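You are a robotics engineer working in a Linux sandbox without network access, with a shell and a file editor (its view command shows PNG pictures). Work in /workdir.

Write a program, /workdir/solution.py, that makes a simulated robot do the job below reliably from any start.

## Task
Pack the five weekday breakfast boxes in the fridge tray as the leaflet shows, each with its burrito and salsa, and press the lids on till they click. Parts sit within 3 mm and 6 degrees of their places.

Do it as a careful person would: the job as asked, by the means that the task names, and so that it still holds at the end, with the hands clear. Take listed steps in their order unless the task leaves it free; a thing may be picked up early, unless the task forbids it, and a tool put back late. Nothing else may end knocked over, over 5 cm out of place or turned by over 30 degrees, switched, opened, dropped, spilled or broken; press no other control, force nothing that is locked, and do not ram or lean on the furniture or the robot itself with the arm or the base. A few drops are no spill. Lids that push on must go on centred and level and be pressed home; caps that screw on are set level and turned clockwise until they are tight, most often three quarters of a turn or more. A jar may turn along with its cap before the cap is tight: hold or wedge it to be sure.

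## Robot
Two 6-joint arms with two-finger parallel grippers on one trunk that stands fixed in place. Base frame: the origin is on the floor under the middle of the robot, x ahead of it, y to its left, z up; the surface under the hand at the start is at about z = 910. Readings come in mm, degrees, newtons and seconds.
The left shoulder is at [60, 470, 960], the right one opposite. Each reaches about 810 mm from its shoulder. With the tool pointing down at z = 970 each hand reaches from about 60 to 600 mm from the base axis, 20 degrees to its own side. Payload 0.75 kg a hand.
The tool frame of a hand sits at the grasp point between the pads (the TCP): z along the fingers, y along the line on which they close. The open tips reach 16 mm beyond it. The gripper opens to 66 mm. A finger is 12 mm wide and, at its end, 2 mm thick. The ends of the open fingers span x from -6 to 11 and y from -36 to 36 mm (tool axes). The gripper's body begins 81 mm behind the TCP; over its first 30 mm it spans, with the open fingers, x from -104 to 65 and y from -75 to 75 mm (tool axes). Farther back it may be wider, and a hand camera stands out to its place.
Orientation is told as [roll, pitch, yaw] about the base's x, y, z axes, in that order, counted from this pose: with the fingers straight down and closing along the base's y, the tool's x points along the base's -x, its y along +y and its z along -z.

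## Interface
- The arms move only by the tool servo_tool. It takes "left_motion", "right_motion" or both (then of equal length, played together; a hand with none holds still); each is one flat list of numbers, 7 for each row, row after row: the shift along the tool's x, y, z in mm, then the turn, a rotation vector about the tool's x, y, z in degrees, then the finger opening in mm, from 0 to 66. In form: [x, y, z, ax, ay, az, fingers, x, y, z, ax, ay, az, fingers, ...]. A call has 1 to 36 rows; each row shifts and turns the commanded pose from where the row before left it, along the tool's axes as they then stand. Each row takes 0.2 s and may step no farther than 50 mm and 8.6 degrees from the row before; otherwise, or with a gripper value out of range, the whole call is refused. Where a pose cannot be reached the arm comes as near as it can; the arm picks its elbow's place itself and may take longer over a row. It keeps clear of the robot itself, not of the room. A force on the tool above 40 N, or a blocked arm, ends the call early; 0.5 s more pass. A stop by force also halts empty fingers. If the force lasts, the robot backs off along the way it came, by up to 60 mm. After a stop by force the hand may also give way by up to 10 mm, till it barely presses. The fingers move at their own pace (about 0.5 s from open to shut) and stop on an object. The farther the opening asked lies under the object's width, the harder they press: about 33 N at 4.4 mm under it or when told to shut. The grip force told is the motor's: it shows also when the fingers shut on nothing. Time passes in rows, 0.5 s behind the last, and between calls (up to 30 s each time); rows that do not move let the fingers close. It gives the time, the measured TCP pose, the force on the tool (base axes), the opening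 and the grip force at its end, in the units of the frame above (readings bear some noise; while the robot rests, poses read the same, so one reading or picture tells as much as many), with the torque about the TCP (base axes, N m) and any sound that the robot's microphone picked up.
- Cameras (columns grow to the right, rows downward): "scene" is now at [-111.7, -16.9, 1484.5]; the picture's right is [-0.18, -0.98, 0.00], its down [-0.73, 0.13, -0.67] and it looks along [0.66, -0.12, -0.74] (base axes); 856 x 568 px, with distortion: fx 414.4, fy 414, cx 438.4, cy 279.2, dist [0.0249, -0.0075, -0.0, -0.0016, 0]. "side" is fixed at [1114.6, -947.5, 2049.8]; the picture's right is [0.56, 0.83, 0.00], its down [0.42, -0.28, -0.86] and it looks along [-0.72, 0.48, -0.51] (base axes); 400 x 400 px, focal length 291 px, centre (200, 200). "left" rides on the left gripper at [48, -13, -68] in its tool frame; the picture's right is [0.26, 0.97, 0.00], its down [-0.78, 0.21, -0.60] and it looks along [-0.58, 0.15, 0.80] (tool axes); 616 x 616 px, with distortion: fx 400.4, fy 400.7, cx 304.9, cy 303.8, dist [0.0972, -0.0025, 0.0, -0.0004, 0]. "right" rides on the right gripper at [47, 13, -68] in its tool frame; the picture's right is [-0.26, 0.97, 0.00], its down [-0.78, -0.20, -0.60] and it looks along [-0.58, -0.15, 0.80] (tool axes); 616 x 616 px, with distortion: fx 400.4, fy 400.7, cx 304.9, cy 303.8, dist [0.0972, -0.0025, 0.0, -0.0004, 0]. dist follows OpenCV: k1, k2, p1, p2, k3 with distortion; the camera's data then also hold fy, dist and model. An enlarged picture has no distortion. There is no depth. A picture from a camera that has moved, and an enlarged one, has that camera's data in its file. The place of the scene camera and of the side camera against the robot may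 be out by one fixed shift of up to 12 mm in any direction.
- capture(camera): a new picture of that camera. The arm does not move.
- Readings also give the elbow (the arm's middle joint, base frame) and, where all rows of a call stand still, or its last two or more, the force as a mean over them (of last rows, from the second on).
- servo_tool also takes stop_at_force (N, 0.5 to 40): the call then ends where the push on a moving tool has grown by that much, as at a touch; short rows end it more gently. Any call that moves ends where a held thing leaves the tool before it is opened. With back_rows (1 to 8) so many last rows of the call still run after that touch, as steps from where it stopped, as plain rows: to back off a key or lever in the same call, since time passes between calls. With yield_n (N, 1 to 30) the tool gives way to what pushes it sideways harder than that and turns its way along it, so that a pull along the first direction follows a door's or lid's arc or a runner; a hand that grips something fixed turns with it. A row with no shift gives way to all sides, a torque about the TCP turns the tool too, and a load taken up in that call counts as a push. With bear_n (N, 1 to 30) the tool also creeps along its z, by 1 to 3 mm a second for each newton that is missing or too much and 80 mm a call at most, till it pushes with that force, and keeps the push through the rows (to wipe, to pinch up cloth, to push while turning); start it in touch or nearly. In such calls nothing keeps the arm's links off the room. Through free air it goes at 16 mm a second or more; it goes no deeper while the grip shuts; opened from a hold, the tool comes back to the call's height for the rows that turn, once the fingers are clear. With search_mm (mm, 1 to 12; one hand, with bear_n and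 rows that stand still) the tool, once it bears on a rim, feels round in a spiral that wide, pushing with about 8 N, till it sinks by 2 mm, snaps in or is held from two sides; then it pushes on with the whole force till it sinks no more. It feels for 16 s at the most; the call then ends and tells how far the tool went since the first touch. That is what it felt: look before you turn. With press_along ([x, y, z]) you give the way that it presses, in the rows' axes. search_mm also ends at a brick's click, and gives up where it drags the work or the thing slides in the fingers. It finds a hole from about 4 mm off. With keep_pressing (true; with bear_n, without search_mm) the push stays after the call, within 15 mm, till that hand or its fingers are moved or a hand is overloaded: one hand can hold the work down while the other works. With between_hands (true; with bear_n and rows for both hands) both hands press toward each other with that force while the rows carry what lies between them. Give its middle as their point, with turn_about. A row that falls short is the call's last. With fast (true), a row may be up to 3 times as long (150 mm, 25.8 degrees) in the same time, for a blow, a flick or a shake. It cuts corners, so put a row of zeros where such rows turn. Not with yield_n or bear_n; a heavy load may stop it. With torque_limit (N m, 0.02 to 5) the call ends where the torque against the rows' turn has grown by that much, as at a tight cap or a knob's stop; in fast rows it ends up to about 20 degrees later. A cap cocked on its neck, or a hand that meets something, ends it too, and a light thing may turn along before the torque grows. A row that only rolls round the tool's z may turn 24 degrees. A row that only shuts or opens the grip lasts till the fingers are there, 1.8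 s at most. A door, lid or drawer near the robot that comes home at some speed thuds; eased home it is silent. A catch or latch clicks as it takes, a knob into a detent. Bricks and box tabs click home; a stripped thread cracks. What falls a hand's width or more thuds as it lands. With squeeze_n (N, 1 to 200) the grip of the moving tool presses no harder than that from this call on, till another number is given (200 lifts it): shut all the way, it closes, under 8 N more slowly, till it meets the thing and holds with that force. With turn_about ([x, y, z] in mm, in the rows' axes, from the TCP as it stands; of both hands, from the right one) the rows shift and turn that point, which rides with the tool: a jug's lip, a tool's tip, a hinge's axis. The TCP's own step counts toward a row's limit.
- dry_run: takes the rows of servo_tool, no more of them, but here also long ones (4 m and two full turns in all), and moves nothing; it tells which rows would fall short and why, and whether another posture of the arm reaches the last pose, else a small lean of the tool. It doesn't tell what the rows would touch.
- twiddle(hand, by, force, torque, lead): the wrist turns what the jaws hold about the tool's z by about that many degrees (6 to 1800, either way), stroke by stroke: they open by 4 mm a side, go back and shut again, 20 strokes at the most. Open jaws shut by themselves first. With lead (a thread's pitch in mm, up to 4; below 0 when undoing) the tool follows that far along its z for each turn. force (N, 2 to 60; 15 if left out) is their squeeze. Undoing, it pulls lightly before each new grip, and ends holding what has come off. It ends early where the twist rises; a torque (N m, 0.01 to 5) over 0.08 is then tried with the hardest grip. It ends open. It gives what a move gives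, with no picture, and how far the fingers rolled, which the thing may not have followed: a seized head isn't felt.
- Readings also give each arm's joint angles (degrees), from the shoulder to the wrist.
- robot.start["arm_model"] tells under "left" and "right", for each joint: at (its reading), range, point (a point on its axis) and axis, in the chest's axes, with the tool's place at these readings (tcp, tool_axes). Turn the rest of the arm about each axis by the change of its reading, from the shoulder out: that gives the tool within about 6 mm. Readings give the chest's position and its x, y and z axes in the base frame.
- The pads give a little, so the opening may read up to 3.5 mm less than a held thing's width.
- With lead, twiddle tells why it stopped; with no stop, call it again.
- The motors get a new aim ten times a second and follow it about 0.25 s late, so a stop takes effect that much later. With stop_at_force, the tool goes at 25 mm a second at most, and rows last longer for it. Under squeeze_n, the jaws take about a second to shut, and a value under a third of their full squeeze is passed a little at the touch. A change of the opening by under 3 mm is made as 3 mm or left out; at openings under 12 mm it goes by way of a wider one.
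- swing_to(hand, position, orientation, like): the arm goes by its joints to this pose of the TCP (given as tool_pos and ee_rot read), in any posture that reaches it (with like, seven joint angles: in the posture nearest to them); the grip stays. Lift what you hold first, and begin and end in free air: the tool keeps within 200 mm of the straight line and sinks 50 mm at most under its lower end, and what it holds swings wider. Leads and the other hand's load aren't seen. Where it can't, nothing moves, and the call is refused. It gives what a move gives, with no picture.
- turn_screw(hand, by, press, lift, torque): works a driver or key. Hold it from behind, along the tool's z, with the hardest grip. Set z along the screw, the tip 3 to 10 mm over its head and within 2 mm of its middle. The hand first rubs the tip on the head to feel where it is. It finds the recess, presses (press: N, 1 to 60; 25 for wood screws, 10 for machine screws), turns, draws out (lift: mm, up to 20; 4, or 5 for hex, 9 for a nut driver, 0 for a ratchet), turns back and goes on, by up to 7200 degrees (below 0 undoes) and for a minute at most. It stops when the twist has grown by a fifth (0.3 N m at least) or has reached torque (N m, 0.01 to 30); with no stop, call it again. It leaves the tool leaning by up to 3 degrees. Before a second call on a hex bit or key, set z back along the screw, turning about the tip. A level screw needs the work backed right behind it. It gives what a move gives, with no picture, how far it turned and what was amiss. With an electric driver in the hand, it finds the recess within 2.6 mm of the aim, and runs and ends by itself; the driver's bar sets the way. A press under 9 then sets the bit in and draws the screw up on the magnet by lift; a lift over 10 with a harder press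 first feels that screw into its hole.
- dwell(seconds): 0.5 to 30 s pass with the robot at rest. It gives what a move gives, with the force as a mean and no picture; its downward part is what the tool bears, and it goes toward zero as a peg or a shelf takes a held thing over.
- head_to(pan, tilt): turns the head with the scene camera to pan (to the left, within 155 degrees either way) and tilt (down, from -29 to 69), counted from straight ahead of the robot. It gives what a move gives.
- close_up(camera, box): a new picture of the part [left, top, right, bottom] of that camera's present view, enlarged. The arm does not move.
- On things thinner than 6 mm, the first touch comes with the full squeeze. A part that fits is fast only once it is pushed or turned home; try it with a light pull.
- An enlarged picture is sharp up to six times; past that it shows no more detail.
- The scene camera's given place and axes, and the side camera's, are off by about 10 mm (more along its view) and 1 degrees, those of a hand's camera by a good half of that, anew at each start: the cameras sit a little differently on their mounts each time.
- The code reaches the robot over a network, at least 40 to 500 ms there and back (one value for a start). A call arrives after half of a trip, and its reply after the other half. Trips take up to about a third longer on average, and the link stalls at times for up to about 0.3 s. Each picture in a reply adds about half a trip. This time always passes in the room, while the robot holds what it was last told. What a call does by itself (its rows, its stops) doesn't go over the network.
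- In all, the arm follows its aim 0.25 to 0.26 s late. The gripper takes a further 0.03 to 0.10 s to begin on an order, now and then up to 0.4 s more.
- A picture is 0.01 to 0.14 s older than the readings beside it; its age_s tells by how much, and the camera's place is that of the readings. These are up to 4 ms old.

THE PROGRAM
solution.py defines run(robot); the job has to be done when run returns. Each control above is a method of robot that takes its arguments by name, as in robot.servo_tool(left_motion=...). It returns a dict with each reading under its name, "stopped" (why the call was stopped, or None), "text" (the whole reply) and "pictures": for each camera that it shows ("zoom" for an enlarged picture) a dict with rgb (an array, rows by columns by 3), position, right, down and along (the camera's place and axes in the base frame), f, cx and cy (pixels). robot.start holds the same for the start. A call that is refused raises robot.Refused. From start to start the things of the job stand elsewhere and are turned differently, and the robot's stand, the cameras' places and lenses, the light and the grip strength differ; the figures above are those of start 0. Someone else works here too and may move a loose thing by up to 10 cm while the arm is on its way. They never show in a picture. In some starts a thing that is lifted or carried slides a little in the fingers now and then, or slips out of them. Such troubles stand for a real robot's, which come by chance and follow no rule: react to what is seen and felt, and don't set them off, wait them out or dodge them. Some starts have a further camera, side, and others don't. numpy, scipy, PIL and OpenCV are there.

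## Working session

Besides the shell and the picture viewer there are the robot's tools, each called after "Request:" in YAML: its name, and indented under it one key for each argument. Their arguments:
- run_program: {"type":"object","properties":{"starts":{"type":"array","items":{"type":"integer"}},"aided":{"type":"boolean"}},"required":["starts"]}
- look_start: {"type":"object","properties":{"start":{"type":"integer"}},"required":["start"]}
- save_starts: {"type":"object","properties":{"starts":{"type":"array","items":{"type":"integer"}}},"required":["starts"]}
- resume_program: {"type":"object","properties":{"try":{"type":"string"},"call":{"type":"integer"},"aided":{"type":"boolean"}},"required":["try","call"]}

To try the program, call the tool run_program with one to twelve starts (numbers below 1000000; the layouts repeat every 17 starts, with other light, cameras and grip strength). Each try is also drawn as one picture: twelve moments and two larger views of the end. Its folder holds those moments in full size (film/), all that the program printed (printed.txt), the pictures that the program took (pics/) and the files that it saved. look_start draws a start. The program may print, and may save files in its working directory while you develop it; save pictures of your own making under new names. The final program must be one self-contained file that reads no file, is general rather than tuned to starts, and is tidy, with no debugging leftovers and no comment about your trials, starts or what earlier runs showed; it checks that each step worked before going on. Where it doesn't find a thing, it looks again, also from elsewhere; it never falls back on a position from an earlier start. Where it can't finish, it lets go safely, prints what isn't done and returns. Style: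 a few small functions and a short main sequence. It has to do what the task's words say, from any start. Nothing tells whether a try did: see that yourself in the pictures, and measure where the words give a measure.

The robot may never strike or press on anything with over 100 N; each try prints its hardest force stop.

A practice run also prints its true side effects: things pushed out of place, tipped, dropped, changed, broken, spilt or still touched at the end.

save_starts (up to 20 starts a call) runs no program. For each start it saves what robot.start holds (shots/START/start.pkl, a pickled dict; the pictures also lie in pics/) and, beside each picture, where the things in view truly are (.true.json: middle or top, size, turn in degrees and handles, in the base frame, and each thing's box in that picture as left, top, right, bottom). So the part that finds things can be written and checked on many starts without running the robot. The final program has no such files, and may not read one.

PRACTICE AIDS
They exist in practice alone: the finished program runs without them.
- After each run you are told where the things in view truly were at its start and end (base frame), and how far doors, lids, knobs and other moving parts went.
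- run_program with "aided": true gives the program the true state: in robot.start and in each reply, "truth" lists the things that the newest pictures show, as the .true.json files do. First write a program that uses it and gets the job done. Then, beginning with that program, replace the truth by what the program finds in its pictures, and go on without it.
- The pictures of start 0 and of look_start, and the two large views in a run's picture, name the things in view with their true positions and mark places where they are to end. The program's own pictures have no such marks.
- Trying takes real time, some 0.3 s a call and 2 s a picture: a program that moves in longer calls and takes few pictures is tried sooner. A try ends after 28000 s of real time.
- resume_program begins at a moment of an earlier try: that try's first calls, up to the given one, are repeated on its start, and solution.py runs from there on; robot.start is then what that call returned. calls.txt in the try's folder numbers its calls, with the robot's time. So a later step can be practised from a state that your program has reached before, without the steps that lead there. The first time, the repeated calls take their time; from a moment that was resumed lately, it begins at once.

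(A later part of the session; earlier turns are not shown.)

```bash
cd /workdir && cat p/f_plan.py p/g_move.py
```

```text
# ---------------------------------------------------------------- planning grasps

TIP = np.array([2.5, 0, 16.2])            # the middle between the fingertips, in the tool's frame
REACH = 602.5                             # from the shoulder to the wrist, just short of a straight arm
LOWEST, HIGHEST = np.array([-170, -98, 10, -168, 14, -172]), np.array([170, 64, 165, 168, 121, 172])
OPEN = 66.0
TILTS = (-28, -15, 0, 10, 20, 28, 35, 41, 46, 51, 55)
WIDTH = {'box': 57, 'burrito': 41, 'cup': 42.5, 'lid': 57.5}   # between the fingers
DROP = {'burrito': 4.5}                   # let go this high: the fingers don't fit between it and its box
SYMMETRY = {'box': [0], 'burrito': [0, 180], 'cup': range(0, 360, 10), 'lid': [0, 180]}
BODY = np.array([(x, y, z) for x in (-35, 35) for y in range(-75, 76, 25) for z in (-81, -110)]
                + [(x, y, z) for x, z in ((65, -62), (65, -85), (45, -55), (-65, -100), (-83, -97), (-101, -94),
                                          (-110, -117)) for y in (-24, 0, 24)]
                + [(x, y, z) for x in (-38, 38) for y in (-35, 35) for z in (-150, -200, -240)], float)


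@cache
def hand_points(opening):
    """Points on the hand, and the clearance that each should keep."""
    fingers = [(x, s * (opening / 2 + y), TIP[2] - d) for d in (0, 3, 6, 9, 12, 16, 20, 25, 32, 42, 56, 75)
               for x in (-2.3 - .36 * d, 7.4 + .2 * d) for y in (.1 * d, 2.3 + .43 * min(d, 50)) for s in (1, -1)]
    points = np.vstack([fingers, BODY])
    return points, np.minimum(.05 * (TIP[2] - points[:, 2]), 5)


def distance(kind, points):
    """How far points in a part's frame lie outside the part."""
    length, width, height = SIZE[kind]
    x, y, z = np.moveaxis(points, -1, 0)
    side = np.hypot(x, y) - width if kind == 'cup' else np.maximum(abs(x) - length, abs(y) - width)
    if kind != 'box':
        return np.maximum(side + 3.5 * (kind == 'lid') * (z > 10), z - height)
    wall = np.maximum(abs(side + 1 + .09 * (height - z).clip(0)) - 1, z - height)
    divider = np.maximum(np.maximum(abs(x - DIVIDER) - 1.5, z - 28), side)
    return np.minimum(np.minimum(wall, divider), np.maximum(side, z - 3))


def leaflet_span(world):
    """Between which y of the tray's frame the leaflet can stand, given the parts beside it."""
    right, left = -260, 260
    for part in world.standing():
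        points = apply(inv(world.pose(world.tray)) @ world.pose(part), hull_points(part.kind))
        for y in points[points[:, 0] > 115, 1]:
            right, left = (right, min(left, y - 8)) if y > 0 else (max(right, y + 8), left)
    return right, left


def room_distance(world, points):
    """How far points keep from the counter, the wall, and the leaflet that leans behind the tray."""
    tray = pose([545, 0, TABLE]) if world.tray.base is None else world.pose(world.tray)
    x, y, z = np.moveaxis(apply(inv(tray), points), -1, 0)
    leaflet = np.maximum(np.maximum((108 + .3 * z - x) * .95, z - 320),
                         np.maximum(y - world.leaflet[1], world.leaflet[0] - y))
    return np.minimum(np.minimum(leaflet, z), COUNTER[1] - points[..., 0])


def clearance(world, points, skip=()):
    """The distance of each point from the nearest thing in the room."""
    least = room_distance(world, points)
    for part in world.standing():
        T = world.pose(part)
        near = (points[..., 2] < T[2, 3] + 70) & (abs(points[..., :2] - T[:2, 3]).max(-1) < max(SIZE[part.kind]) + 50)
        if part not in skip and near.any():
            least[near] = np.minimum(least[near], distance(part.kind, apply(inv(T), points[near])))
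    return least


def hull_points(kind):
    """Points round the underside of a part."""
    length, width, _ = SIZE[kind]
    return np.array([(x, y, 0) for x in np.linspace(-length, length, 9) for y in (-width, 0, width)])


class Grasp:
    """A way to hold a part: T is the tool's pose in the part's frame."""

    def __init__(self, hand, x, y, lowest, yaw, tilt, width, cost, spin=0, way=None):
        R = attitude(yaw, tilt) @ turn(2, spin)
        self.T = pose([x, y, lowest + abs(R[2]) @ [4.85, width / 2, 0]] - R @ TIP, R)
        self.hand, self.width, self.way = hand, width, way
        self.opening = min(width + (18 if width < 10 else 14), OPEN)
        self.cost = cost + (8 - tilt / 10 if tilt < 0 else (abs(tilt - 30) / 20) ** 2)


@cache
def grasps(kind):
    pinches = [(x, y * np.sign(yaw), z, yaw, 3, z / 4) for x in (-81, DIVIDER, 81) for y, z in ((0, 20), (10, 20), (0, 26))
               for yaw in (90, -90) if x != DIVIDER or z == 20]
    pinches += [(x, y, 22, yaw, 3, 7) for x in (-56, 56) for y in (-28, 28) for yaw in (0, 180)]
    spots = {'box': [(x, 0, 18, yaw, WIDTH[kind], (x / 60) ** 2) for x in range(-60, 61, 15) for yaw in (0, 180)] + pinches,
             'burrito': [(3, 0, 25, 0, WIDTH[kind], 0)],
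             'cup': [(0, 0, 31.5, 0, WIDTH[kind], 0)],
             'lid': [(x, 0, 13, skew, WIDTH[kind], (x / 40) ** 2 + abs(skew))
                     for x in (-60, -45, -30, 45, 60) for skew in (0, -4, 4)]}[kind]
    options = [Grasp(hand, x, y, z, yaw, tilt, width, cost)
               for hand in SIDE for x, y, z, yaw, width, cost in spots for tilt in TILTS]
    return [grasp for grasp in options if distance(kind, apply(grasp.T, hand_points(grasp.opening)[0])).min() > .9]


@cache
def presses():
    """Ways to set the shut fingertips on the middle of a lid, the more upright the better."""
    return [Grasp(hand, 0, 0, SIZE['lid'][2], yaw, tilt, 0, tilt / 20)
            for hand in SIDE for yaw in range(0, 180, 10) for tilt in TILTS if tilt >= 0]


@cache
def rakes():
    """Ways to draw a lid nearer: hooked behind its far edge, or, farther off, pushed at its end by one finger."""
    options = []
    for hand, s in product(SIDE, (1, -1)):
        for tilt, over, skew in product((45, 50, 55, 59, 62), (9, 16), range(-40, 41, 10)):
            depth = (over - 2.5) * np.tan(np.radians(79 - tilt))
            options.append(Grasp(hand, 58 * s, 28.4 + over, 28 - depth, skew - 90, -tilt, 0,
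                                 abs(skew) / 20 - min(depth, 7), way=(0, -90, 0)))
        options += [Grasp(hand, 62 * s, -8, 14, skew - 90, -tilt, OPEN - 3, 8 + abs(skew) / 10, 28 * s, (-50 * s, -42, 0))
                    for tilt in (55, 60, 64) for skew in (-10, 0, 10)]
    return [rake for rake in options if distance('lid', apply(rake.T, hand_points(rake.width + 3)[0])).min() > -1.5]


def strain(world, hand, tools):
    """What it costs an arm to bring its tool to these poses; infinite if it can't."""
    q = world.aim(hand, tools)
    w = world.wrist(hand, tools)
    spare = REACH - norm(w, axis=-1)
    play = np.minimum(q - LOWEST, HIGHEST - q).min(-1)
    able = (spare > 0) & (play > 0) & (norm(w[..., :2], axis=-1) > 190)
    return np.where(able, 5 * np.exp(-abs(spare) / 12) + 2 * np.exp(-abs(play) / 3), np.inf)


class Spot:
    """A place for a part, with the cost of each grasp there. picking: the fingers open wide there."""

    def __init__(self, world, part, T, options, picking, cost=0):
        self.world, self.part, self.T, self.options, self.picking = world, part, T, options, picking
        self.variants = T @ pose([0, 0, 0], turn(2, np.array(SYMMETRY[part.kind])))
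        self.tools = self.variants[:, None] @ np.array([grasp.T for grasp in options])
        self.costs, self.checked = np.full(self.tools.shape[:2], float(cost)), False
        for hand in SIDE:
            own = np.array([grasp.hand == hand for grasp in options])
            self.costs[:, own] += strain(world, hand, self.tools[:, own])

    def check(self):
        """Adds the cost of coming near other things."""
        openings = np.array([grasp.opening if self.picking else grasp.width + 3 for grasp in self.options])
        for opening in set(openings):
            which = np.isfinite(self.costs) & (openings == opening)
            points, margin = hand_points(opening)
            points = apply(raised(self.tools[which], 0 if self.picking else DROP.get(self.part.kind, 0)), points)
            slack = (clearance(self.world, points, [self.part]) - margin).min(1)
            self.costs[which] += np.where(slack > -1, 2 * np.exp(-slack.clip(-1) / 2), np.inf)
        self.checked = True
        return self

    def tool(self, index):
        return self.tools[self.costs[:, index].argmin(), index]


def is_free(world, part, T, room=10):
    points = apply(T, hull_points(part.kind) + [0, 0, room + 1])
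    others = [world.tray] if T[2, 3] > TABLE + 1 else []
    inside = points[:, 0].min() > COUNTER[0] + 8 and abs(points[:, 1]).max() < 530
    flat = [distance(other.kind, apply(inv(world.pose(other)), points) * [1, 1, 0]).min()
            for other in world.standing() if other is not part and other not in others]
    return inside and min(flat + [room_distance(world, points).min()]) > room


def stages(world, part):
    """Free places where a part can be set down for a new grasp: on the counter, a box also on the tray."""
    step = {'box': 30, 'burrito': 30, 'cup': 360, 'lid': 15}[part.kind]
    yaws = range(0, 360 if part.kind == 'box' else 180, step)
    side = np.sign(world.pose(part)[1, 3]) if part.hand is None else SIDE[part.hand]
    places = [(x, y) for x in (310, 350, 385) for y in range(-120, 121, 40)]
    places += [(x, side * y) for x in (360, 440, 520, 600) for y in (280, 360, 440)]
    poses = [pose([x, y, TABLE], turn(2, yaw)) for x, y in places for yaw in yaws]
    if part.kind == 'box':
        poses += [world.pose(world.tray) @ pose([x, y, 15], turn(2, s * yaw))
                  for yaw, rows in ((90, (-40, -10)), (60, (-10,)), (120, (-10,))) for s in (1, -1)
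                  for x in rows for y in np.arange(-3, 4) * PITCH / 2 if yaw == 90 or y % PITCH == 0]
    return [T for T in poses if is_free(world, part, T)]


def plan(world, part, goal, legs=3):
    """The cheapest way to the goal in up to so many carries: its cost, first grasp and first two spots."""
    options = grasps(part.kind)
    fees = np.array([grasp.cost for grasp in options]) + 10
    start = Spot(world, part, world.pose(part), options, True).check()
    end = Spot(world, part, goal, options, False).check()
    held, final = start.costs.min(0) + fees, end.costs.min(0)
    if np.isinf(held.min() + final.min()):
        return np.inf, None, None, None
    direct = held + final
    if direct.min() < 22 or legs == 1:
        return direct.min(), options[direct.argmin()], start, end
    spots = [Spot(world, part, T, options, True) for T in stages(world, part)]
    while True:
        table = np.array([spot.costs.min(0) for spot in spots] + [final + np.inf])
        best, reached, trail = (direct.min(), [direct.argmin()], []), held, []
        for _ in range(legs - 1):
            came_by = (reached + table).argmin(1)
            onward = (reached + table).min(1)[:, None] + table + fees
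            trail.append((onward.argmin(0), came_by))
            reached = onward.min(0)
            if (reached + final).min() < best[0]:
                best = ((reached + final).min(), [(reached + final).argmin()], [])
                for left_from, grasp_before in reversed(trail):
                    best[2].insert(0, spots[left_from[best[1][0]]])
                    best[1].insert(0, grasp_before[left_from[best[1][0]]])
        unchecked = [spot for spot in best[2] if not spot.checked]
        if not unchecked:
            return best[0], options[best[1][0]], start, (best[2] + [end])[0]
        for spot in unchecked:
            spot.check()


def goal_pose(world, kind, day):
    """Where a part of this kind belongs on this day: a box in its pocket, the rest in or on that box."""
    if kind == 'box':
        return world.pose(world.tray) @ pose([8.3, (2 - day) * PITCH, 6])
    box, = [part for part in world.parts if part.kind == 'box' and part.day == day]
    return world.pose(box) @ pose({'burrito': [25.5, 0, 2.5], 'cup': [-56.5, 0, 2.5], 'lid': [0, 0, 24]}[kind])


# ---------------------------------------------------------------- moving an arm

GIVE = np.array([.2, .15, .09, .3, .3, .3])          # how far each joint yields, in degrees per N m
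FRICTION = np.array([.15, .17, .12, .2, .17, .22])    # how far each trails its command, unloaded
MOST = np.array([.3, .5, 2, .4, 1, .5])               # the largest miss that is put down to such lag
TUCKED = np.array([0, 0, 92, 0, 70, 0])
SAFE = TABLE + 72                                    # nothing on the counter stands as high as this


def torques(hand, q, push):
    """The joints' load from the arm's weight, and from pushing on something with the tool."""
    T, axes, points = chain(hand, q)
    elbow, centre, z = points[2], points[3], T[:3, 2]
    masses = [(.8, .3 * points[1] + .7 * elbow, 2), (.73, .35 * elbow + .65 * centre, 3), (.12, centre + 50 * z, 5),
              (.85, centre + 115 * z - 12 * T[:3, 0], 6)]
    loads = [(at, [0, 0, -9.81 * mass], count) for mass, at, count in masses] + [(T[:3, 3], -np.asarray(push), 6)]
    return sum((axes * np.cross(at - points, force)).sum(1) * (np.arange(6) < count) for at, force, count in loads) / 1e3


def eased(count):
    return (1 - np.cos(np.pi * np.arange(1, count + 1) / count)) / 2


def between(A, B, share):
    R = cv2.Rodrigues(np.radians(untwist(inv(A) @ B)[3:]) * share)[0]
    return pose(A[:3, 3] + share * (B[:3, 3] - A[:3, 3]), A[:3, :3] @ R)


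def fewest_moves(J, miss, exact):
    """Joint changes that undo a miss; each joint that moves brings an error of its own, so few do."""
    best = (np.inf,)
    for use in product((0, 1), (1,), *[(0, 1)] * 4):
        A = J * use
        step = np.linalg.solve(A.T @ A + np.eye(6) / 2, exact * use / 2 - A.T @ miss)
        cost = norm(miss + J @ step) ** 2 + np.dot(use, [1.2, 0, 1.2, .4, .3, .2]) + norm(step - exact) ** 2 / 2
        if sum(use) > 1 and cost < best[0]:
            best = (cost, step * [1, 0, 1, 1, 1, 1])
    return best[1]


class Trouble(Exception):
    """A step did not go as planned."""


class Arm:
    """Drives one arm by true tool poses, making up for its sag and for the friction in its joints."""

    def __init__(self, robot, world, hand):
        self.robot, self.world, self.hand = robot, world, hand
        self.reply, self.q = robot.start, joints(robot.start, hand)
        self.sent = None                  # the commanded pose; None while it is not known
        self.opening = OPEN
        self.clicks = 0
        self.origin = None                # the pose at which the load was taken up
        self.trim = np.zeros((2, 6))      # the lag that the model misses, for each sense and joint

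    def call(self, name, **arguments):
        try:
            self.reply = getattr(self.robot, name)(**arguments)
        except self.robot.Refused as refusal:
            raise Trouble(refusal) from None
        self.q = joints(self.reply, self.hand)
        self.clicks += any(sound in self.reply['text'] for sound in ('snap', 'click'))
        return self.reply

    def read(self, name):
        return self.reply[f'{self.hand}_{name}']

    def pose(self):
        return self.world.tool(self.hand, self.q)

    def load(self):
        return next((part for part in self.world.known() if part.hand == self.hand), None)

    def command(self, q, sense=0, push=(0, 0, 0)):
        """The angles to ask for to bring the joints to q, moving in these senses (0: staying put)."""
        load = torques(self.hand, q, push)
        trim = (self.trim[0] * (1 - sense) + self.trim[1] * (1 + sense)) / 2
        return q - GIVE * load + sense * (FRICTION + .075 * abs(load)) + trim

    def swing(self, q):
        """Commands these joint angles outright, which makes the commanded pose known."""
        T = forward(self.hand, q)
        self.call('swing_to', hand=self.hand, position=T[:3, 3].tolist(), like=np.insert(q, 2, 0).tolist(),
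                  orientation=Rotation.from_matrix(T[:3, :3] @ DOWN).as_euler('xyz', degrees=True).tolist())
        self.sent = T

    def send(self, commands, **options):
        """Commands these joint angles one after the other (None: the same again)."""
        if self.sent is None:
            self.call('servo_tool', **{self.hand + '_motion': [*25 * self.pose()[2, :3], 0, 0, 0, self.opening]})
            self.swing(self.command(self.q))
        rows = []
        for q in commands:
            T = self.sent if q is None else forward(self.hand, q)
            step = untwist(inv(self.sent) @ T)
            count = int(max(norm(step[:3]) / 48, norm(step[3:]) / 8.3)) + 1
            way = [self.sent] + [between(self.sent, T, k / count) for k in range(1, count + 1)]
            rows += [[*untwist(inv(A) @ B), self.opening] for A, B in zip(way, way[1:])]
            self.sent = T
        for chunk in np.array_split(rows, (len(rows) + 35) // 36):
            if self.call('servo_tool', **{self.hand + '_motion': chunk.ravel().tolist()}, **options)['stopped']:
                self.sent = None
                raise Trouble(self.reply['stopped'])

    def follow(self, path, learn=.2, push=(0, 0, 0)):
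        """Moves through joint readings and ends with the joints at ease; learns how they trail."""
        commands, last, sense = [], self.q.copy(), np.zeros(6, int)
        for q in path:
            moving = abs(q - last) > .02
            sense[moving], last[moving] = np.sign(q - last)[moving], q[moving]
            commands.append(self.command(q, sense, push))
        self.send(commands + [commands[-1]] * 2 + [self.command(path[-1], 0, push)])
        share = np.where(sense, learn * np.array([1 - sense / 3, 1 + sense / 3]) * .75, .8)
        self.trim += share * (path[-1] - self.q).clip(-MOST, MOST)

    def probes(self):
        """The points, in the tool's frame, whose places matter most."""
        part = self.load()
        if part is None:
            return TIP + np.array([(0, 0, 0), (0, 35, 0), (0, -35, 0), (0, 0, 0)])
        length = SIZE[part.kind][0]
        return apply(self.world.pose(part), np.array([(length, 0, 0), (-length, 0, 0), (0, 30, 0), (0, -30, 0)]))

    def misses(self, q, T):
        """How far the probes lie, at joint readings q, from their places at T."""
        return apply(self.world.tool(self.hand, q), self.probes()) - apply(T, self.probes())

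    def levelled(self, T, height=0):
        """The joint readings once the shoulder alone has brought the tool to this height over T."""
        q, radius = self.q.copy(), norm((apply(T, self.probes()).mean(0) - shoulder(self.hand))[:2])
        for _ in range(4):
            q[1] += np.degrees((self.misses(q, T)[:, 2].mean() - height) / radius)
        return q

    def hover(self, T, height):
        """The pose to which the shoulder alone lifts the tool from T."""
        radius = norm((T[:3, 3] - shoulder(self.hand))[:2])
        return self.world.tool(self.hand, self.world.aim(self.hand, T) - [0, np.degrees(height / radius), 0, 0, 0, 0])

    def astray(self, T):
        """By how much the shoulder alone would miss T."""
        return norm(self.misses(self.levelled(T), T) * [1, 1, .5], axis=1).max()

    def settle(self, T, tolerance=.8):
        """Sets the other joints so that the shoulder alone can lower the tool to T; gives the error left."""
        for attempt in range(8):
            if self.astray(T) < tolerance + .1 * attempt or attempt == 7:
                return self.astray(T)
            q = self.levelled(T)
            miss = self.misses(q, T)
            J = np.array([(self.misses(q + e, T) - miss).ravel() for e in np.eye(6)]).T
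            self.follow([self.q + fewest_moves(J, miss.ravel(), self.world.aim(self.hand, T) - q)], .6)

    def stroke(self, T, height=0, tolerance=np.inf):
        """Moves the shoulder alone to a height over T; gives the error in height that is left."""
        for attempt in range(4):
            way = self.levelled(T, height) - self.q
            self.follow(self.q + eased(int(abs(way[1]) / .7) + 1)[:, None] * way, .5 * (tolerance < np.inf))
            error = self.misses(self.q, T)[:, 2].mean() - height
            if abs(error) < tolerance + .6 * attempt:
                break
        return error

    def bear(self, force):
        """Creeps straight down until the tool pushes with this force."""
        self.sent = None
        self.call('servo_tool', **{self.hand + '_motion': [0, 0, 0, 0, 0, 0, self.opening] * 12}, bear_n=force,
                  press_along=(-self.pose()[2, :3]).tolist())

    def within_reach(self, T):
        """The pose, drawn level toward the shoulder if it lies too far."""
        w = self.world.wrist(self.hand, T)
        room = np.sqrt(max((REACH + .5) ** 2 - w[2] ** 2, 0))
        return pose([*(w[:2] * min(room / norm(w[:2]) - 1, 0)), 0]) @ T

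    def straight(self, A, B, step):
        count = int(max(norm(B[:3, 3] - A[:3, 3]), 4 * norm(untwist(inv(A) @ B)[3:])) / step * 1.5) + 1
        return [self.within_reach(between(A, B, share)) for share in eased(count)]

    def points(self):
        """Points on the hand and on what it holds, in the tool's frame."""
        part, points = self.load(), hand_points(OPEN)[0]
        return np.vstack([points, apply(self.world.pose(part), hull_points(part.kind))]) if part else points

    def above(self, T):
        """The pose, lifted until the hand and its load pass over everything."""
        return self.within_reach(raised(T, max(SAFE - apply(T, self.points())[:, 2].min(), 0)))

    def arcs(self, A, B):
        """Ways from A to B round the shoulder that keep a load nearly level, the plainest first."""
        ends = []
        for T in (A, B):
            w = wrist(self.hand, T)
            angles = Rotation.from_matrix(T[:3, :3] @ np.diag([1, -1, -1])).as_euler('ZXY', degrees=True)
            ends.append(np.r_[np.degrees(np.arctan2(w[1], w[0])), norm(w[:2]), w[2], angles])
        start, change = ends[0], ends[1] - ends[0]
        short = wrap(change[3])
        for draw, change[3] in product((0, 50, 110), (short, short - 360 * np.sign(short))):
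            share = eased(int(max(norm(A[:3, 3] - B[:3, 3]) / 28, abs(change[3]) / 5.5, draw / 10, 4)) + 1)
            azimuth, radius, z, yaw, roll, pitch = (start + share[:, None] * change).T
            R = attitude(yaw, -pitch, roll)
            w = turn(2, azimuth)[:, :, 0] * (radius - draw * np.sin(np.pi * share))[:, None] + z[:, None] * [0, 0, 1]
            yield pose(shoulder(self.hand) + w + HAND * R[:, :, 2], R)

    def detours(self, A, B):
        """Ways from A to B joint by joint, with the arm drawn in more and more."""
        ends = self.world.aim(self.hand, np.array([A, B]))
        for share in (0, .25, .5, .75, 1):
            stops = [ends[0], *(ends + share * (TUCKED - ends) * [0, 1, 1, 1, 1, 0]), ends[1]]
            yield [self.world.tool(self.hand, a + part * (b - a)) for a, b in zip(stops, stops[1:])
                   for part in eased(int(abs((b - a) / [2.5, 3, 4, 5, 5, 6]).max()) + 1)]

    def travel(self, T):
        """Goes up, over everything and down to T."""
        here = self.pose()
        A, B, points = self.above(here), self.above(T), self.points()
        needed = min(room_distance(self.world, apply(np.array([A, B]), points)).min() - 2, 12)
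        for route in (*self.arcs(A, B), *self.detours(A, B)):
            route = np.array([A] + [self.above(stop) for stop in route])
            q = self.world.aim(self.hand, route)
            if ((q > LOWEST - 2.5) & (q < HIGHEST + 2.5)).all() and abs(np.diff(q, axis=0)).max() < 35 \
                    and room_distance(self.world, apply(route, points)).min() > needed:
                self.trim *= .5
                way = [*self.straight(here, A, 22), *route[1:], *self.straight(B, T, 22)]
                return self.follow(self.world.aim(self.hand, np.array(way)))
        raise Trouble(f'the {self.hand} arm has no clear way')

    def fingers(self, opening, **options):
        self.opening = opening
        self.send([None] * 2, **options)

    def look(self):
        return observe(self.world, View(self.robot.capture(camera=self.hand), self.reply, self.hand))
```

```bash
cd /workdir && cat p/h_look.py p/i_job.py
```

```text
# ---------------------------------------------------------------- looking round

# Where each camera goes to look down on the counter: x, y on the hand's own side, z, yaw and tilt.
SURVEY = [(480, 70, 1190, -20, 40), (330, 40, 1200, -35, 30), (320, 280, 1250, -10, 30), (500, 330, 1270, 10, 38),
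          (640, 380, 1260, 15, 49), (520, 520, 1270, 30, 38), (330, 500, 1250, 35, 28), (650, 480, 1190, -25, 54),
          (450, 430, 1220, -60, 30), (530, 240, 1240, -50, 40), (360, 150, 1200, -80, 28), (300, 380, 1200, -50, 25)]


def vantage(hand, x, y, z, yaw, tilt):
    """The tool's pose that puts its camera at x, y, z."""
    R = attitude(yaw, tilt)
    return pose([x, y, z] - R @ MOUNT[hand][:3, 3], R)


def look_from(arm, x, y, z, yaw, tilt):
    s = SIDE[arm.hand]
    arm.opening = OPEN
    arm.travel(vantage(arm.hand, x, s * y, z, s * yaw, tilt))
    return arm.look()


def park(arm):
    """Takes the hand to its own side, out of the other's way."""
    s = SIDE[arm.hand]
    if s * arm.pose()[1, 3] < 380 or arm.pose()[2, 3] < 1100:
        arm.travel(vantage(arm.hand, 380, s * 440, 1230, -np.sign(arm.q[5]) * s * 30, 25))


def take_turn(arms, hand):
    for other in arms.values():
        if other.hand != hand:
            park(other)
    return arms[hand]


def inspect(arm, T, height=230):
    """Looks down on a place from about this height, with as little a turn of the arm as will do."""
    world, hand = arm.world, arm.hand
    yaw, tilt, back = np.meshgrid(np.arange(-180, 180, 10), np.arange(15, 56, 5), np.arange(0, 161, 40))
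    R = attitude(yaw.ravel(), tilt.ravel())
    toward = (shoulder(hand) - T[:3, 3]) * [1, 1, 0]
    eye = T[:3, 3] + [0, 0, height] + back.reshape(-1, 1) * toward / norm(toward)
    tools = pose(eye - R @ MOUNT[hand][:3, 3], R)
    seen = apply(inv(tools @ MOUNT[hand]), T[None, :3, 3])[:, 0]
    astray = norm(seen[:, :2] / seen[:, 2:] - [0, .2], axis=1)
    cost = strain(world, hand, tools) + 12 * astray + back.ravel() / 30
    cost += abs(world.aim(hand, tools) - arm.q).max(1) / 25
    cost[room_distance(world, apply(tools, arm.points())).min(1) < 12] = np.inf
    arm.travel(tools[cost.argmin()])
    return arm.look()


def survey(arms, wanted):
    """Looks round with both hands until the wanted parts are found; False if some stay missing."""
    for views in (SURVEY[:7], SURVEY[7:]):
        for hand in SIDE:
            for view in views:
                if all(part.base is not None for part in wanted):
                    return True
                look_from(take_turn(arms, hand), *view)
    return all(part.base is not None for part in wanted)


# ---------------------------------------------------------------- picking and placing

HOVER, CLEAR, NEAR = 45, 21, 12
SQUEEZE = {'box': 25, 'burrito': 6, 'cup': 12, 'lid': 15}


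def offset(kind, A, B):
    """How far apart two poses of a part are: level distance and turn."""
    D = inv(B) @ A
    return norm(D[:2, 3]), abs(wrap(heading(D), {'box': 360, 'cup': 1e-6}.get(kind, 180)))


def alike(kind, T, other):
    """Of the poses in which a part looks as it does at T, the nearest to the other."""
    turns = T @ pose([0, 0, 0], turn(2, np.arange(0, 360, {'box': 360, 'cup': 1}.get(kind, 180))))
    return turns[(turns[:, :3, :3] * other[:3, :3]).sum((1, 2)).argmax()]


def vagueness(arm, part):
    """The standard error of the part's place against this hand."""
    x, y, *_, yaw = np.diag(arm.world.spread(arm, part))
    return np.sqrt(x + y + yaw * (part.kind != 'cup') * np.radians(SIZE[part.kind][0]) ** 2)


def slipping(world, part, doubt):
    """The root of a covariance for a held part that may slide and turn about the fingertips."""
    back = inv(world.pose(part)) @ pose(TIP)
    R, arm = back[:3, :3], np.radians(np.cross(back[:3, 3], np.eye(3)).T)
    return np.block([[R, arm @ R], [0 * R, R]]) * doubt


def approach(arm, part, tool):
    """Hovers over a part and measures it anew, since someone may have moved it; gives the tool's pose at it."""
    world, expected = arm.world, arm.world.pose(part)

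    def seen_there(fits):
        if part.base is None or np.greater(offset(part.kind, world.pose(part), expected), (6, 5)).any():
            raise Trouble(f'the {part} has moved')
        return part in fits and vagueness(arm, part) < 1.2

    arm.travel(arm.hover(tool, HOVER))
    world.loosen(part, resting(3, 2))
    if not seen_there(arm.look()):
        seen_there(inspect(arm, expected, 200))
        arm.travel(arm.hover(tool, HOVER))
        seen_there(arm.look())
    return alike(part.kind, world.pose(part), expected) @ inv(expected) @ tool


def holds(arm, grasp):
    return abs(arm.read('opening') - grasp.width + 1) < 6


def pick(arm, part, grasp, tool):
    world = arm.world
    arm.opening = grasp.opening
    T = approach(arm, part, tool)
    arm.settle(T, 1.5)
    for attempt in range(3):
        arm.stroke(T, CLEAR)
        arm.settle(T, 1)
        if abs(arm.stroke(T, 0, 1.2)) < 4 and arm.astray(T) < 3:
            break
    else:
        raise Trouble(f'the fingers did not get down at the {part}')
    arm.fingers(0, squeeze_n=SQUEEZE[part.kind] if grasp.width > 10 else 200)
    arm.origin = arm.pose()
    world.put(part, inv(arm.origin) @ world.pose(part), np.zeros(6), arm.hand)
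    world.loosen(part, slipping(world, part, [.7, 1.5, .7, 1.5, 1.5, 1.5]))
    if not holds(arm, grasp):
        raise Trouble(f'the fingers missed the {part}')
    arm.stroke(T, HOVER)
    check_load(arm, part, grasp)


def check_load(arm, part, grasp):
    """Measures how the part sits in the fingers, where it may have slid."""
    for doubt in ([1, .2, 1, .3, 2, .3], [5, .5, 5, 1, 8, 1]):
        arm.world.loosen(part, slipping(arm.world, part, doubt))
        if holds(arm, grasp) and part in arm.look():
            return
    raise Trouble(f'the {part} has slipped')


def release(arm, T, opening):
    """Opens the fingers, only a little while they are low, and lifts them clear."""
    arm.fingers(opening)
    arm.stroke(T, HOVER)
    arm.opening = OPEN
    arm.stroke(T, 2 * HOVER)


def place(arm, part, grasp, target, tool):
    """Sets the held part down with the tool near the given pose; target() tells where, by the newest pictures."""
    world = arm.world

    def aim():
        return alike(part.kind, target(), tool @ world.pose(part)) @ inv(world.pose(part))

    arm.travel(arm.hover(aim(), HOVER))
    check_load(arm, part, grasp)
    arm.settle(aim())
    arm.stroke(aim(), NEAR)
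    if part.kind != 'lid':
        check_load(arm, part, grasp)
    T = aim()
    if arm.settle(T) > 2.5:
        raise Trouble(f'the {part} does not get over its place')
    opening = min(arm.read('opening') + (5 if grasp.width > 10 else 14), OPEN)
    heights = [h for h in np.arange(-.5, 9) if clearance(world, apply(raised(T, h), hand_points(opening)[0])).min() > 1.2]
    if not heights or arm.stroke(T, heights[0], 2) > 4.5:
        raise Trouble(f'the {part} does not go down')
    down = arm.pose() @ world.pose(part)
    world.put(part, pose([*down[:2, 3], target()[2, 3]], turn(2, heading(down))), [1.5, 1.5, 1, .7, .7, 1.5])
    release(arm, T, opening)
    if part.kind == 'lid' and target()[2, 3] > TABLE + 20:
        return
    if part not in arm.look():
        inspect(arm, down, 200)
    if part.base is None:
        raise Trouble(f'the {part} is not where it was put')


def carry(arms, part, day):
    """Takes a part one leg of the way to its place; False if no way leads there."""
    world = arms['left'].world
    goal = goal_pose(world, part.kind, day)
    cost, grasp, start, spot = plan(world, part, goal)
    if cost == np.inf:
        return False
    arm, index = take_turn(arms, grasp.hand), start.options.index(grasp)
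    target = (lambda: goal_pose(world, part.kind, day)) if spot.T is goal else (lambda: spot.T)
    grasp.cost += 3       # stays if the carry fails, so that the next try differs
    pick(arm, part, grasp, start.tool(index))
    place(arm, part, grasp, target, spot.tool(index))
    grasp.cost -= 3
    if spot.T is goal:
        part.day = day
    return True


# ---------------------------------------------------------------- working on lids with the fingertips

def touch(arms, lid, options):
    """Brings the fingertips just short of a lid in the cheapest of these ways; gives arm, way and tool pose."""
    world = arms['left'].world
    spot = Spot(world, lid, world.pose(lid), options, False).check()
    costs = spot.costs.min(0) + [option.cost for option in options]
    if np.isinf(costs.min()):
        raise Trouble('no hand reaches a lid')
    option, T = options[costs.argmin()], spot.tool(costs.argmin())
    arm = take_turn(arms, option.hand)
    arm.opening = option.opening if option.width else 0
    if lid.day is None:
        T = approach(arm, lid, T)
    else:
        arm.travel(arm.hover(T, HOVER))
    arm.settle(T, 1.5)
    arm.stroke(T, NEAR)
    arm.settle(T, 1.5)
    return arm, option, T


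def drag(arms, lid):
    """Draws a lid that lies too far for a grasp toward the robot."""
    world = arms['left'].world
    start = world.pose(lid)
    arm, rake, T = touch(arms, lid, rakes())
    rake.cost += 1
    arm.stroke(T, 0, 2)
    way = (T @ inv(rake.T))[:3, :3] @ rake.way
    end = pose(way) @ T
    arm.follow(world.aim(arm.hand, np.array(arm.straight(T, end, 6))), 0, (0, 0, 0 if rake.width else -3))
    arm.stroke(end, HOVER)
    arm.opening, lid.base = OPEN, None
    inspect(arm, pose(way / 2) @ start, 250)


def press(arms, lid):
    """Presses on a lid, and harder if it does not click."""
    arm, _, T = touch(arms, lid, presses())
    arm.stroke(T, 3)
    arm.clicks = 0
    for force in (6, 12, 20, 30):
        arm.bear(force)
        if arm.clicks:
            lid.shut = True
            break
    arm.stroke(T, HOVER)


# ---------------------------------------------------------------- the job

def recover(arms):
    """Frees the hands after trouble, and looks for what has gone astray."""
    for arm in arms.values():
        part = arm.load()
        if part and arm.read('opening') > 1:
            arm.travel(arm.hover(arm.origin, HOVER))
            arm.settle(arm.origin, 2)
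            arm.stroke(arm.origin, 1, 3)
        here = arm.pose()
        if part:
            part.base = part.hand = None
        if part or here[2, 3] < SAFE + HOVER:
            release(arm, here, min(arm.read('opening') + 5, OPEN))
            inspect(arm, pose([*here[:2, 3], TABLE]), 290)


def filled(world, kind, day):
    return next((part for part in world.parts if (part.kind, part.day) == (kind, day)), None)


def advance(arms, kind, days):
    """Does the next thing toward filling these days with parts of one kind; False if nothing can be done."""
    world = arms['left'].world
    loose = [part for part in world.standing() if part.kind == kind and part.day is None]
    for day in days:
        goal = goal_pose(world, kind, day)
        for part in sorted(loose, key=lambda part: norm((world.pose(part) - goal)[:3, 3])):
            if part.hue == LEAFLET[kind][day] and carry(arms, part, day):
                if kind == 'lid' and part.day is not None:
                    press(arms, part)
                return True
    if kind == 'lid' and loose:
        drag(arms, min(loose, key=lambda part: world.pose(part)[0, 3]))
        return True
    missing = [part for part in world.parts if part.kind == kind and part.base is None]
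    return bool(missing) and survey(arms, missing[:1])


def pack(arms, kind):
    world, troubled = arms['left'].world, False
    for _ in range(25):
        days = [day for day in range(4, -1, -1) if not filled(world, kind, day)]
        try:
            if troubled:
                recover(arms)
            troubled = False
            if not days or not advance(arms, kind, days):
                return not days
        except Trouble as trouble:
            print('Trying again:', trouble)
            troubled = True
    return False
```

```bash
cd /workdir && cat exp/dev.py exp/e8.py exp/r2.py exp/mkresume.py exp/base.py exp/job_sim.py exp/sub.py; ls runs; ls runs/028_start4 | head -50
```

```text
import pickle as _pk, time as _tm
_LOG=open('log.txt','w'); _N=[0]; _T0=_tm.time()
def dlog(*a): print(*a,file=_LOG,flush=True)
np.set_printoptions(precision=1,suppress=True,linewidth=200)
def snapshot(w): return dict(x=w.x.copy(),P=w.P.astype(np.float32),parts=[(p.base,p.hand,p.day,p.shut) for p in w.parts],last_q=dict(w.last_q),leaflet=w.leaflet)
_last={}
def tdiff(r):
    out=[]
    for t in r.get('truth') or []:
        c=np.array(t['centre']); k=t['name'].split()[-1][:3]
        near=[(norm(c-v),kk) for kk,v in _last.items() if kk[0]==k]
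        dist,key=min(near) if near else (1e9,None)
        if dist>20: _last[(k,len(_last))]=c
        elif dist>0:
            if c[2]<943 and abs(c[2]-_last[key][2])<2: out.append(f'{k}{c.astype(int).tolist()}{(c-_last[key]).astype(int).tolist()}')
            _last[key]=c
    if out: dlog('   ~',_N[0],*out)
_call=Arm.call
def _dcall(self,name,**a):
    r=_call(self,name,**a); _N[0]+=1
    tdiff(r)
    extra=[l for l in r['text'].split('\n') if l and not l.startswith(('t:','left','right','chest','head'))]
    if r.get('stopped') or (extra and name!='capture'): dlog('   !',_N[0],name,r.get('stopped'),extra)
    return r
Arm.call=_dcall
_look=Arm.look
def _dlook(self,*a,**k):
    t=_tm.process_time(); p=self.load(); before=p and self.world.pose(p); known=self.world.known(); f=_look(self,*a,**k); now=self.world.known()
    dlog('  look',_N[0],self.hand[0],'t=%.0f'%self.reply['t'],' '.join('%s%s:%.2f/%d'%(p.hue[0],p.kind[:3],x.match,x.seen) for p,x in f.items()),
         *(['held',untwist(inv(before)@self.world.pose(p)),'op',self.read('opening')] if p and p.hand else []),*['+'+str(q) for q in now if q not in known],*['LOST '+str(q) for q in known if q not in now]); return f
Arm.look=_dlook
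_View=View
class View(_View):
    def __init__(self,shot,reply,hand):
        _View.__init__(self,shot,reply,hand); _N[0]+=1; p=self.lens; tdiff(shot)
        pic=dict(p); pic['rgb']=cv2.imencode('.png',p['rgb'])[1]
        with open('looks.pkl','ab') as f: _pk.dump(dict(n=_N[0],hand=hand,pic=pic,reply=reply,truth=shot.get('truth'),world=snapshot(_W[0])),f)
_W=[None]; _winit=World.__init__
def _dinit(self): _winit(self); _W[0]=self
World.__init__=_dinit
def perr(arm,T):
    A=arm.pose(); return np.r_[apply(A,TIP[None])[0]-apply(T,TIP[None])[0],untwist(inv(T)@A)[3:]]
_settle=Arm.settle
def _dsettle(self,T,*a,**k):
    n=_N[0]; r=_settle(self,T,*a,**k); dlog('   settle',_N[0],'%.1f'%r,'n',_N[0]-n,'d=%.0f'%norm(self.world.wrist(self.hand,T))); return r
Arm.settle=_dsettle
_stroke=Arm.stroke
def _dstroke(self,T,h=0,*a,**k):
    n=_N[0]; r=_stroke(self,T,h,*a,**k)
    if h<20: dlog('   stroke',_N[0],h,'%.1f'%r,'n',_N[0]-n,self.misses(self.levelled(T),T)[:2].ravel(),'F',self.read('ft_force'))
    return r
Arm.stroke=_dstroke
_fingers=Arm.fingers
def _dfingers(self,o,**k):
    n=self.reply['t']; r=_fingers(self,o,**k); dlog('   fingers',_N[0],o,'->',self.read('opening'),self.read('grip_force'),'%.1fs'%(self.reply['t']-n)); return r
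Arm.fingers=_dfingers
def desc(g):
    t=np.degrees(np.arctan2(np.hypot(*g.T[:2,2]),-g.T[2,2]))*np.sign(g.T[2,0]+1e-9); tip=apply(g.T,TIP[None])[0]
    return f"{g.hand[0].upper()}{'p' if g.width<10 else ''}{tip[0]:.0f}/{t:.0f}"
def show(w):
    for p in w.parts: dlog(' ',p,'?' if p.base is None else '%.1f %.1f %.1f %.1f'%(*w.pose(p)[:3,3],heading(w.pose(p))),p.hand or '',p.day)
def tr(part,w):
    return '?' if part.base is None else '(%.0f,%.0f,%.0f,%.0f)'%(*w.pose(part)[:3,3],heading(w.pose(part)))
def _wrap(name,fmt):
    f=globals()[name]
    def g(*a,**k):
        dlog(name.upper(),_N[0],fmt(*a,**k))
        try: return f(*a,**k)
        except Trouble as e: dlog('TROUBLE in',name,e); raise
    globals()[name]=g
_wrap('pick',lambda arm,part,g,T:f'{part} {tr(part,arm.world)} {desc(g)}')
_wrap('drag',lambda arms,lid:tr(lid,_W[0])); _wrap('press',lambda arms,lid:tr(lid,_W[0])); _wrap('recover',lambda arms:''); _wrap('survey',lambda arms,w:len(w))
_wrap('inspect',lambda arm,T,h=0:T[:2,3])
_place=place
def place(arm,part,grasp,target,tool):
    dlog('PLACE',_N[0],part,target()[:3,3],round(heading(target())))
    try: _place(arm,part,grasp,target,tool)
    except Trouble as e: dlog('TROUBLE in place',e); raise
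    dlog('   result',untwist(inv(target())@alike(part.kind,arm.world.pose(part),target())))
_snaps={}
_advance=advance
def advance(arms,kind,days):
    _snaps[_N[0]]=dict(world=snapshot(_W[0]),arms={h:dict(sent=a.sent,opening=a.opening,trim=a.trim.copy(),origin=a.origin) for h,a in arms.items()},kind=kind)
    with open('snaps.pkl','ab') as f: _pk.dump((_N[0],_snaps.pop(_N[0])),f)
    dlog('ADVANCE',_N[0],kind,days); return _advance(arms,kind,days)
_send=Arm.send
def _dsend(self,c,**k):
    r=_send(self,c,**k)
    if len(c)==3 and c[0] is c[1] and c[0] is not None: dlog('   pushed',_N[0],self.read('ft_force'),apply(self.pose(),TIP[None])[0])
    return r
Arm.send=_dsend
_send2=Arm.send
def _dsend2(self,c,**k):
    q0=self.q.copy()
    try: return _send2(self,c,**k)
    finally:
        with open('moves.pkl','ab') as f: _pk.dump(dict(n=_N[0],hand=self.hand,q0=q0,c=c,q=self.q.copy(),F=self.read('ft_force'),trim=self.trim.copy()),f)
Arm.send=_dsend2
_bear=Arm.bear
def _dbear(self,f):
    a=self.pose(); _bear(self,f); dlog('   bear',_N[0],f,'tip',apply(self.pose(),TIP[None])[0],'by',apply(self.pose(),TIP[None])[0]-apply(a,TIP[None])[0],self.read('ft_force'))
Arm.bear=_dbear
_touch=touch
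def touch(arms,lid,options):
    r=_touch(arms,lid,options); dlog('   touch',desc(r[1]),r[1].way,apply(r[2],TIP[None])[0]); return r
def run(robot):
    world=World(); arms={h:Arm(robot,world,h) for h in SIDE}
    try:
        for arm in arms.values():
            T=vantage(arm.hand,380,SIDE[arm.hand]*440,1230,SIDE[arm.hand]*30,25); arm.swing(inverse(arm.hand,T)); arm.look()
        survey(arms,world.parts); world.leaflet=leaflet_span(world); show(world)
        for kind in LEAFLET:
            if not pack(arms,kind): print('not done',kind); break
        for arm in arms.values(): park(arm)
    except Trouble as e: print('stop',e)
    finally:
        show(world); _pk.dump(snapshot(world),open('world.pkl','wb')); print(round(_tm.time()-_T0))
def zoom(robot,T,tag):
    p=robot.capture(camera='scene')['pictures']['scene']; c=(T[:3,3]-p['position'])@np.array([p['right'],p['down'],p['along']]).T
    u,v=p['cx']+p['f']*c[0]/c[2],p['cy']+p['f']*c[1]/c[2]
    cv2.imwrite(f'z{tag}.png',robot.close_up(camera='scene',box=[int(u-50),int(v-50),int(u+50),int(v+50)])['pictures']['zoom']['rgb'][:,:,::-1])
_goal=goal_pose
def goal_pose(world,kind,day): return _goal(world,kind,day)@pose({4:[0,0,0],3:[2.5,0,0],2:[0,2.5,0],1:[0,0,0],0:[0,0,0]}[day])
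_press=press
def press(arms,lid):
    arm=arms['right']; T=arm.world.pose(lid); park(arm); zoom(arm.robot,T,f'{lid.day}a'); _press(arms,lid); park(arm); zoom(arm.robot,T,f'{lid.day}b')
def run(robot):
    world,arms=resumed(robot)
    try: pack(arms,'lid')
    except Trouble as e: print('stop',e)
    finally:
        show(world); print(round(_tm.time()-_T0))
import sys,pickle,base64,zlib,subprocess
run,n,main=sys.argv[1],int(sys.argv[2]),sys.argv[3]
S={}
with open(f'/workdir/runs/{run}/snaps.pkl','rb') as f:
    while True:
        try: k,s=pickle.load(f); S[k]=s
        except EOFError: break
b=base64.b64encode(zlib.compress(pickle.dumps(S[n]))).decode()
open('/workdir/exp/_r.py','w').write(f'''
def resumed(robot):
    import base64,zlib
    s=_pk.loads(zlib.decompress(base64.b64decode("{b}"))); w=s['world']; W=World(); _N[0]={n}+1
    W.x=w['x'].copy(); W.P=w['P'].astype(float); W.P=(W.P+W.P.T)/2+1e-6*np.eye(len(W.x)); W.last_q=dict(w['last_q']); W.leaflet=w['leaflet']
    for p,(b,h,d,*r) in zip(W.parts,w['parts']):
        p.base,p.hand,p.day=b,h,d
        if r: p.shut=r[0]
    robot.start=robot.dwell(seconds=.5); arms={{h:Arm(robot,W,h) for h in SIDE}}
    for h,a in arms.items(): a.__dict__.update(s['arms'][h])
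    return W,arms
''')
subprocess.run(['/workdir/build.sh','exp/_r.py',main])
import glob,pickle,time,sys,json
for f in sorted(glob.glob('/workdir/p/[a-y]_*.py')): exec(compile(open(f).read(),f,'exec'))
np.set_printoptions(precision=2,suppress=True,linewidth=200)
def save(name,im): cv2.imwrite('/workdir/v/'+name+'.png',np.ascontiguousarray(im[:,:,::-1]))
def tile(ims,n):
    h=max(i.shape[0] for i in ims); w=max(i.shape[1] for i in ims)
    ims=[cv2.copyMakeBorder(i,0,h-i.shape[0],0,w-i.shape[1],0) for i in ims]
    while len(ims)%n: ims.append(ims[0]*0)
    return np.vstack([np.hstack(ims[i:i+n]) for i in range(0,len(ims),n)])
def small(im,s): return cv2.resize(im,(s,s),interpolation=cv2.INTER_AREA)
def dots(im,uv,col,r=1.3):
    for u in uv:
        if abs(u).max()<2000: cv2.circle(im,(int(round(u[0]*8)),int(round(u[1]*8))),int(r*8),col,-1,cv2.LINE_AA,3)
def drawfit(im,view,fit,r=1.3):
    if not hasattr(fit,'good'): return
    uv=view.project(apply(fit.T,fit.edges[:,:3])); dots(im,uv[fit.good],(0,255,255),r); dots(im,uv[~fit.good],(255,0,255),r)
def views007(st):
    L=pickle.load(open(f'/workdir/runs/007_start{st}/log.pkl','rb'))
    return [View({'pictures':{d['hand']:d['pic']}},d['r'],d['hand']) for d in L],L

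def looks(run):
    out=[]
    with open(f'/workdir/runs/{run}/looks.pkl','rb') as f:
        while True:
            try: out.append(pickle.load(f))
            except EOFError: return out
def restore(s):
    W=World(); W.x=s['x'].copy(); W.P=s['P'].astype(float); W.last_q=dict(s['last_q']); W.leaflet=s['leaflet']
    for p,(b,h,d,*_) in zip(W.parts,s["parts"]): p.base,p.hand,p.day=b,h,d
    return W
def mkview(d):
    pic=dict(d['pic']); pic['rgb']=cv2.imdecode(pic['rgb'],1); return View({'pictures':{d['hand']:pic}},d['reply'],d['hand'])
def replay(run,ns,parts=None,n=3,name='a',size=616):
    L=[d for d in looks(run) if d['n'] in ns]; ims=[]
    for d in L:
        W=restore(d['world']); v=mkview(d); im=cv2.imdecode(d['pic']['rgb'],1); W.arrive(v); v.hide_fingers(W.relative(v,None))
        for p in W.known():
            if p.hand not in (None,v.hand) or (parts and p.kind not in parts): continue
            uv=v.project(apply(W.relative(v,p),corners(p.kind)))
            if (uv.max(0)<0).any() or (uv.min(0)>616).any(): continue
            try: f=W.fit(v,p)
            except Exception as e: print(d['n'],p,'ERR'); continue
            drawfit(im,v,f,2)
            if f.seen>=10: print(d['n'],p,p.hand,'%.2f/%d'%(f.match,f.seen),untwist(inv(W.relative(v,p))@f.T))
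        cv2.putText(im,str(d['n']),(5,25),0,.8,(255,255,0),2); ims.append(small(im,size))
    save(name,tile(ims,n))
def timeline(run,f=lambda t:True):
    last={}
    for d in looks(run):
        out=[]
        for t in d['truth'] or []:
            c=np.array(t['centre']); k=t['name'].split()[-1][:3]
            if not f(t): continue
            near=[(norm(c-v),kk) for kk,v in last.items() if kk[0]==k]
            dist,key=min(near) if near else (1e9,None)
            if dist>20: last[(k,len(last))]=c
            elif dist>0: out.append(f'{k}{c.astype(int).tolist()}{(c-last[key]).astype(int).tolist()}'); last[key]=c
        if out: print(d['n'],*out)
# whole job on a kinematic stand-in: checks planning and paths
src=open('/workdir/exp/plan_sim.py').read().split("if __name__")[0]; exec(src); exec(open('/workdir/exp/fake.py').read())
GIVE=GIVE*0; FRICTION=FRICTION*0
Arm.command=lambda s,q,sense=0,push=0:q
def sim(st,seed=0):
    rng=np.random.default_rng(seed+st); W=layout(st); R=Fake(st); out=[]; worst=[99,99]
    boxes=[p for p in W.known() if p.kind=='box']; src=layout((st+5+seed)%17 if (st+5+seed)%17!=11 else 0); ty=W.tray.base[1,3]
    for lid,b in zip([p for p in W.parts if p.kind=='lid'],[p for p in src.known() if p.kind=='box']):
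        for k in range(100):
            T=pose([b.base[0,3],min(ty-240,-340)-rng.uniform(0,200),910],turn(2,-heading(b.base)))
            if all(distance(o.kind,apply(inv(W.pose(o)),apply(T,hull_points('lid')))).min()>8 for o in W.known()): break
        W.put(lid,T,resting(1,1))
    W.leaflet=leaflet_span(W); arms={h:Arm(R,W,h) for h in SIDE}; truth={}
    def look(s):
        for p,T in truth.items():
            if p.base is None: W.put(p,T,resting(1,1))
        return {p:1 for p in W.known()}
    Arm.look=look; g=globals(); g['vagueness']=lambda a,p:0; g['holds']=lambda a,gr:True
    def fingers(s,o,**k):
        s.opening=o if o else s.want; s.send([None]*2)
    Arm.fingers=fingers
    def mypick(arm,part,grasp,T): arm.want=grasp.width; out.append(f'{part.kind[:3]}:{desc(grasp,0)}'); _pick(arm,part,grasp,T)
    def mydrag(arms,lid):
        T=W.pose(lid); w=np.array([450,-450,910])-T[:3,3]; truth[lid]=pose(w*min(1,120/norm(w)))@T; out.append('DRAG(%.0f,%.0f,%.0f)'%(*T[:2,3],heading(T))); _drag(arms,lid)
    def travel(s,T):
        n=len(R.trace); _travel(s,T); tr=np.array([t for h,t in R.trace[n:]]); pts=s.points() if s.load() else hand_points(s.opening)[0]
        c=clearance(W,apply(tr,pts)).min(1)[min(4,len(tr)-1):].min(); worst[0]=min(worst[0],c)
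        if c<3: out.append('CLOSE%.0f'%c)
    def bear(s,f): s.clicks+=1
    g['pick']=mypick; g['drag']=mydrag; Arm.travel=travel; Arm.bear=bear; g['print']=lambda *a:out.append('['+' '.join(map(str,a))+']')
    for arm in arms.values(): arm.swing(inverse(arm.hand,vantage(arm.hand,380,SIDE[arm.hand]*440,1230,SIDE[arm.hand]*30,25)))
    for kind in LEAFLET:
        if not pack(arms,kind): out.append('NOT DONE '+kind); break
    del g['print']; return out,R.t,worst
_pick,_drag,_travel=pick,drag,Arm.travel
for st in map(int,sys.argv[2:]):
    t=time.time(); out,T,worst=sim(st,int(sys.argv[1])); print(st,' '.join(out),'T=%.0f'%T,'clear %.0f'%worst[0],'cpu %.0f'%(time.time()-t),flush=True)
def sub(f,a,b):
    f='/workdir/p/'+f; s=open(f).read(); assert s.count(a)==1,(f,s.count(a),a); open(f,'w').write(s.replace(a,b))
003_start2
004_start2
005_start2
005_start3
005_start8
006_start2
007_start0
007_start1
007_start12
007_start16
007_start4
007_start9
008_start17
008_start18
008_start19
008_start20
008_start22
008_start23
009_start17
010_start17
011_start17
011_start2
012_start17
013_start17
014_start17
015_start17
016_start0
017_start0
017_start2
017_start4
017_start9
018_start4
019_start4
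020_start4
021_start4
022_start4
023_start19
023_start4
024_start4
025_start4
026_start19
026_start4
027_start4
028_start4
calls.txt
film
film.png
log.txt
looks.pkl
moves.pkl
pics
printed.txt
snaps.pkl
solution.py
z0a.png
z0b.png
z1a.png
z1b.png
z2a.png
z2b.png
z3a.png
z3b.png
z4a.png
z4b.png
```

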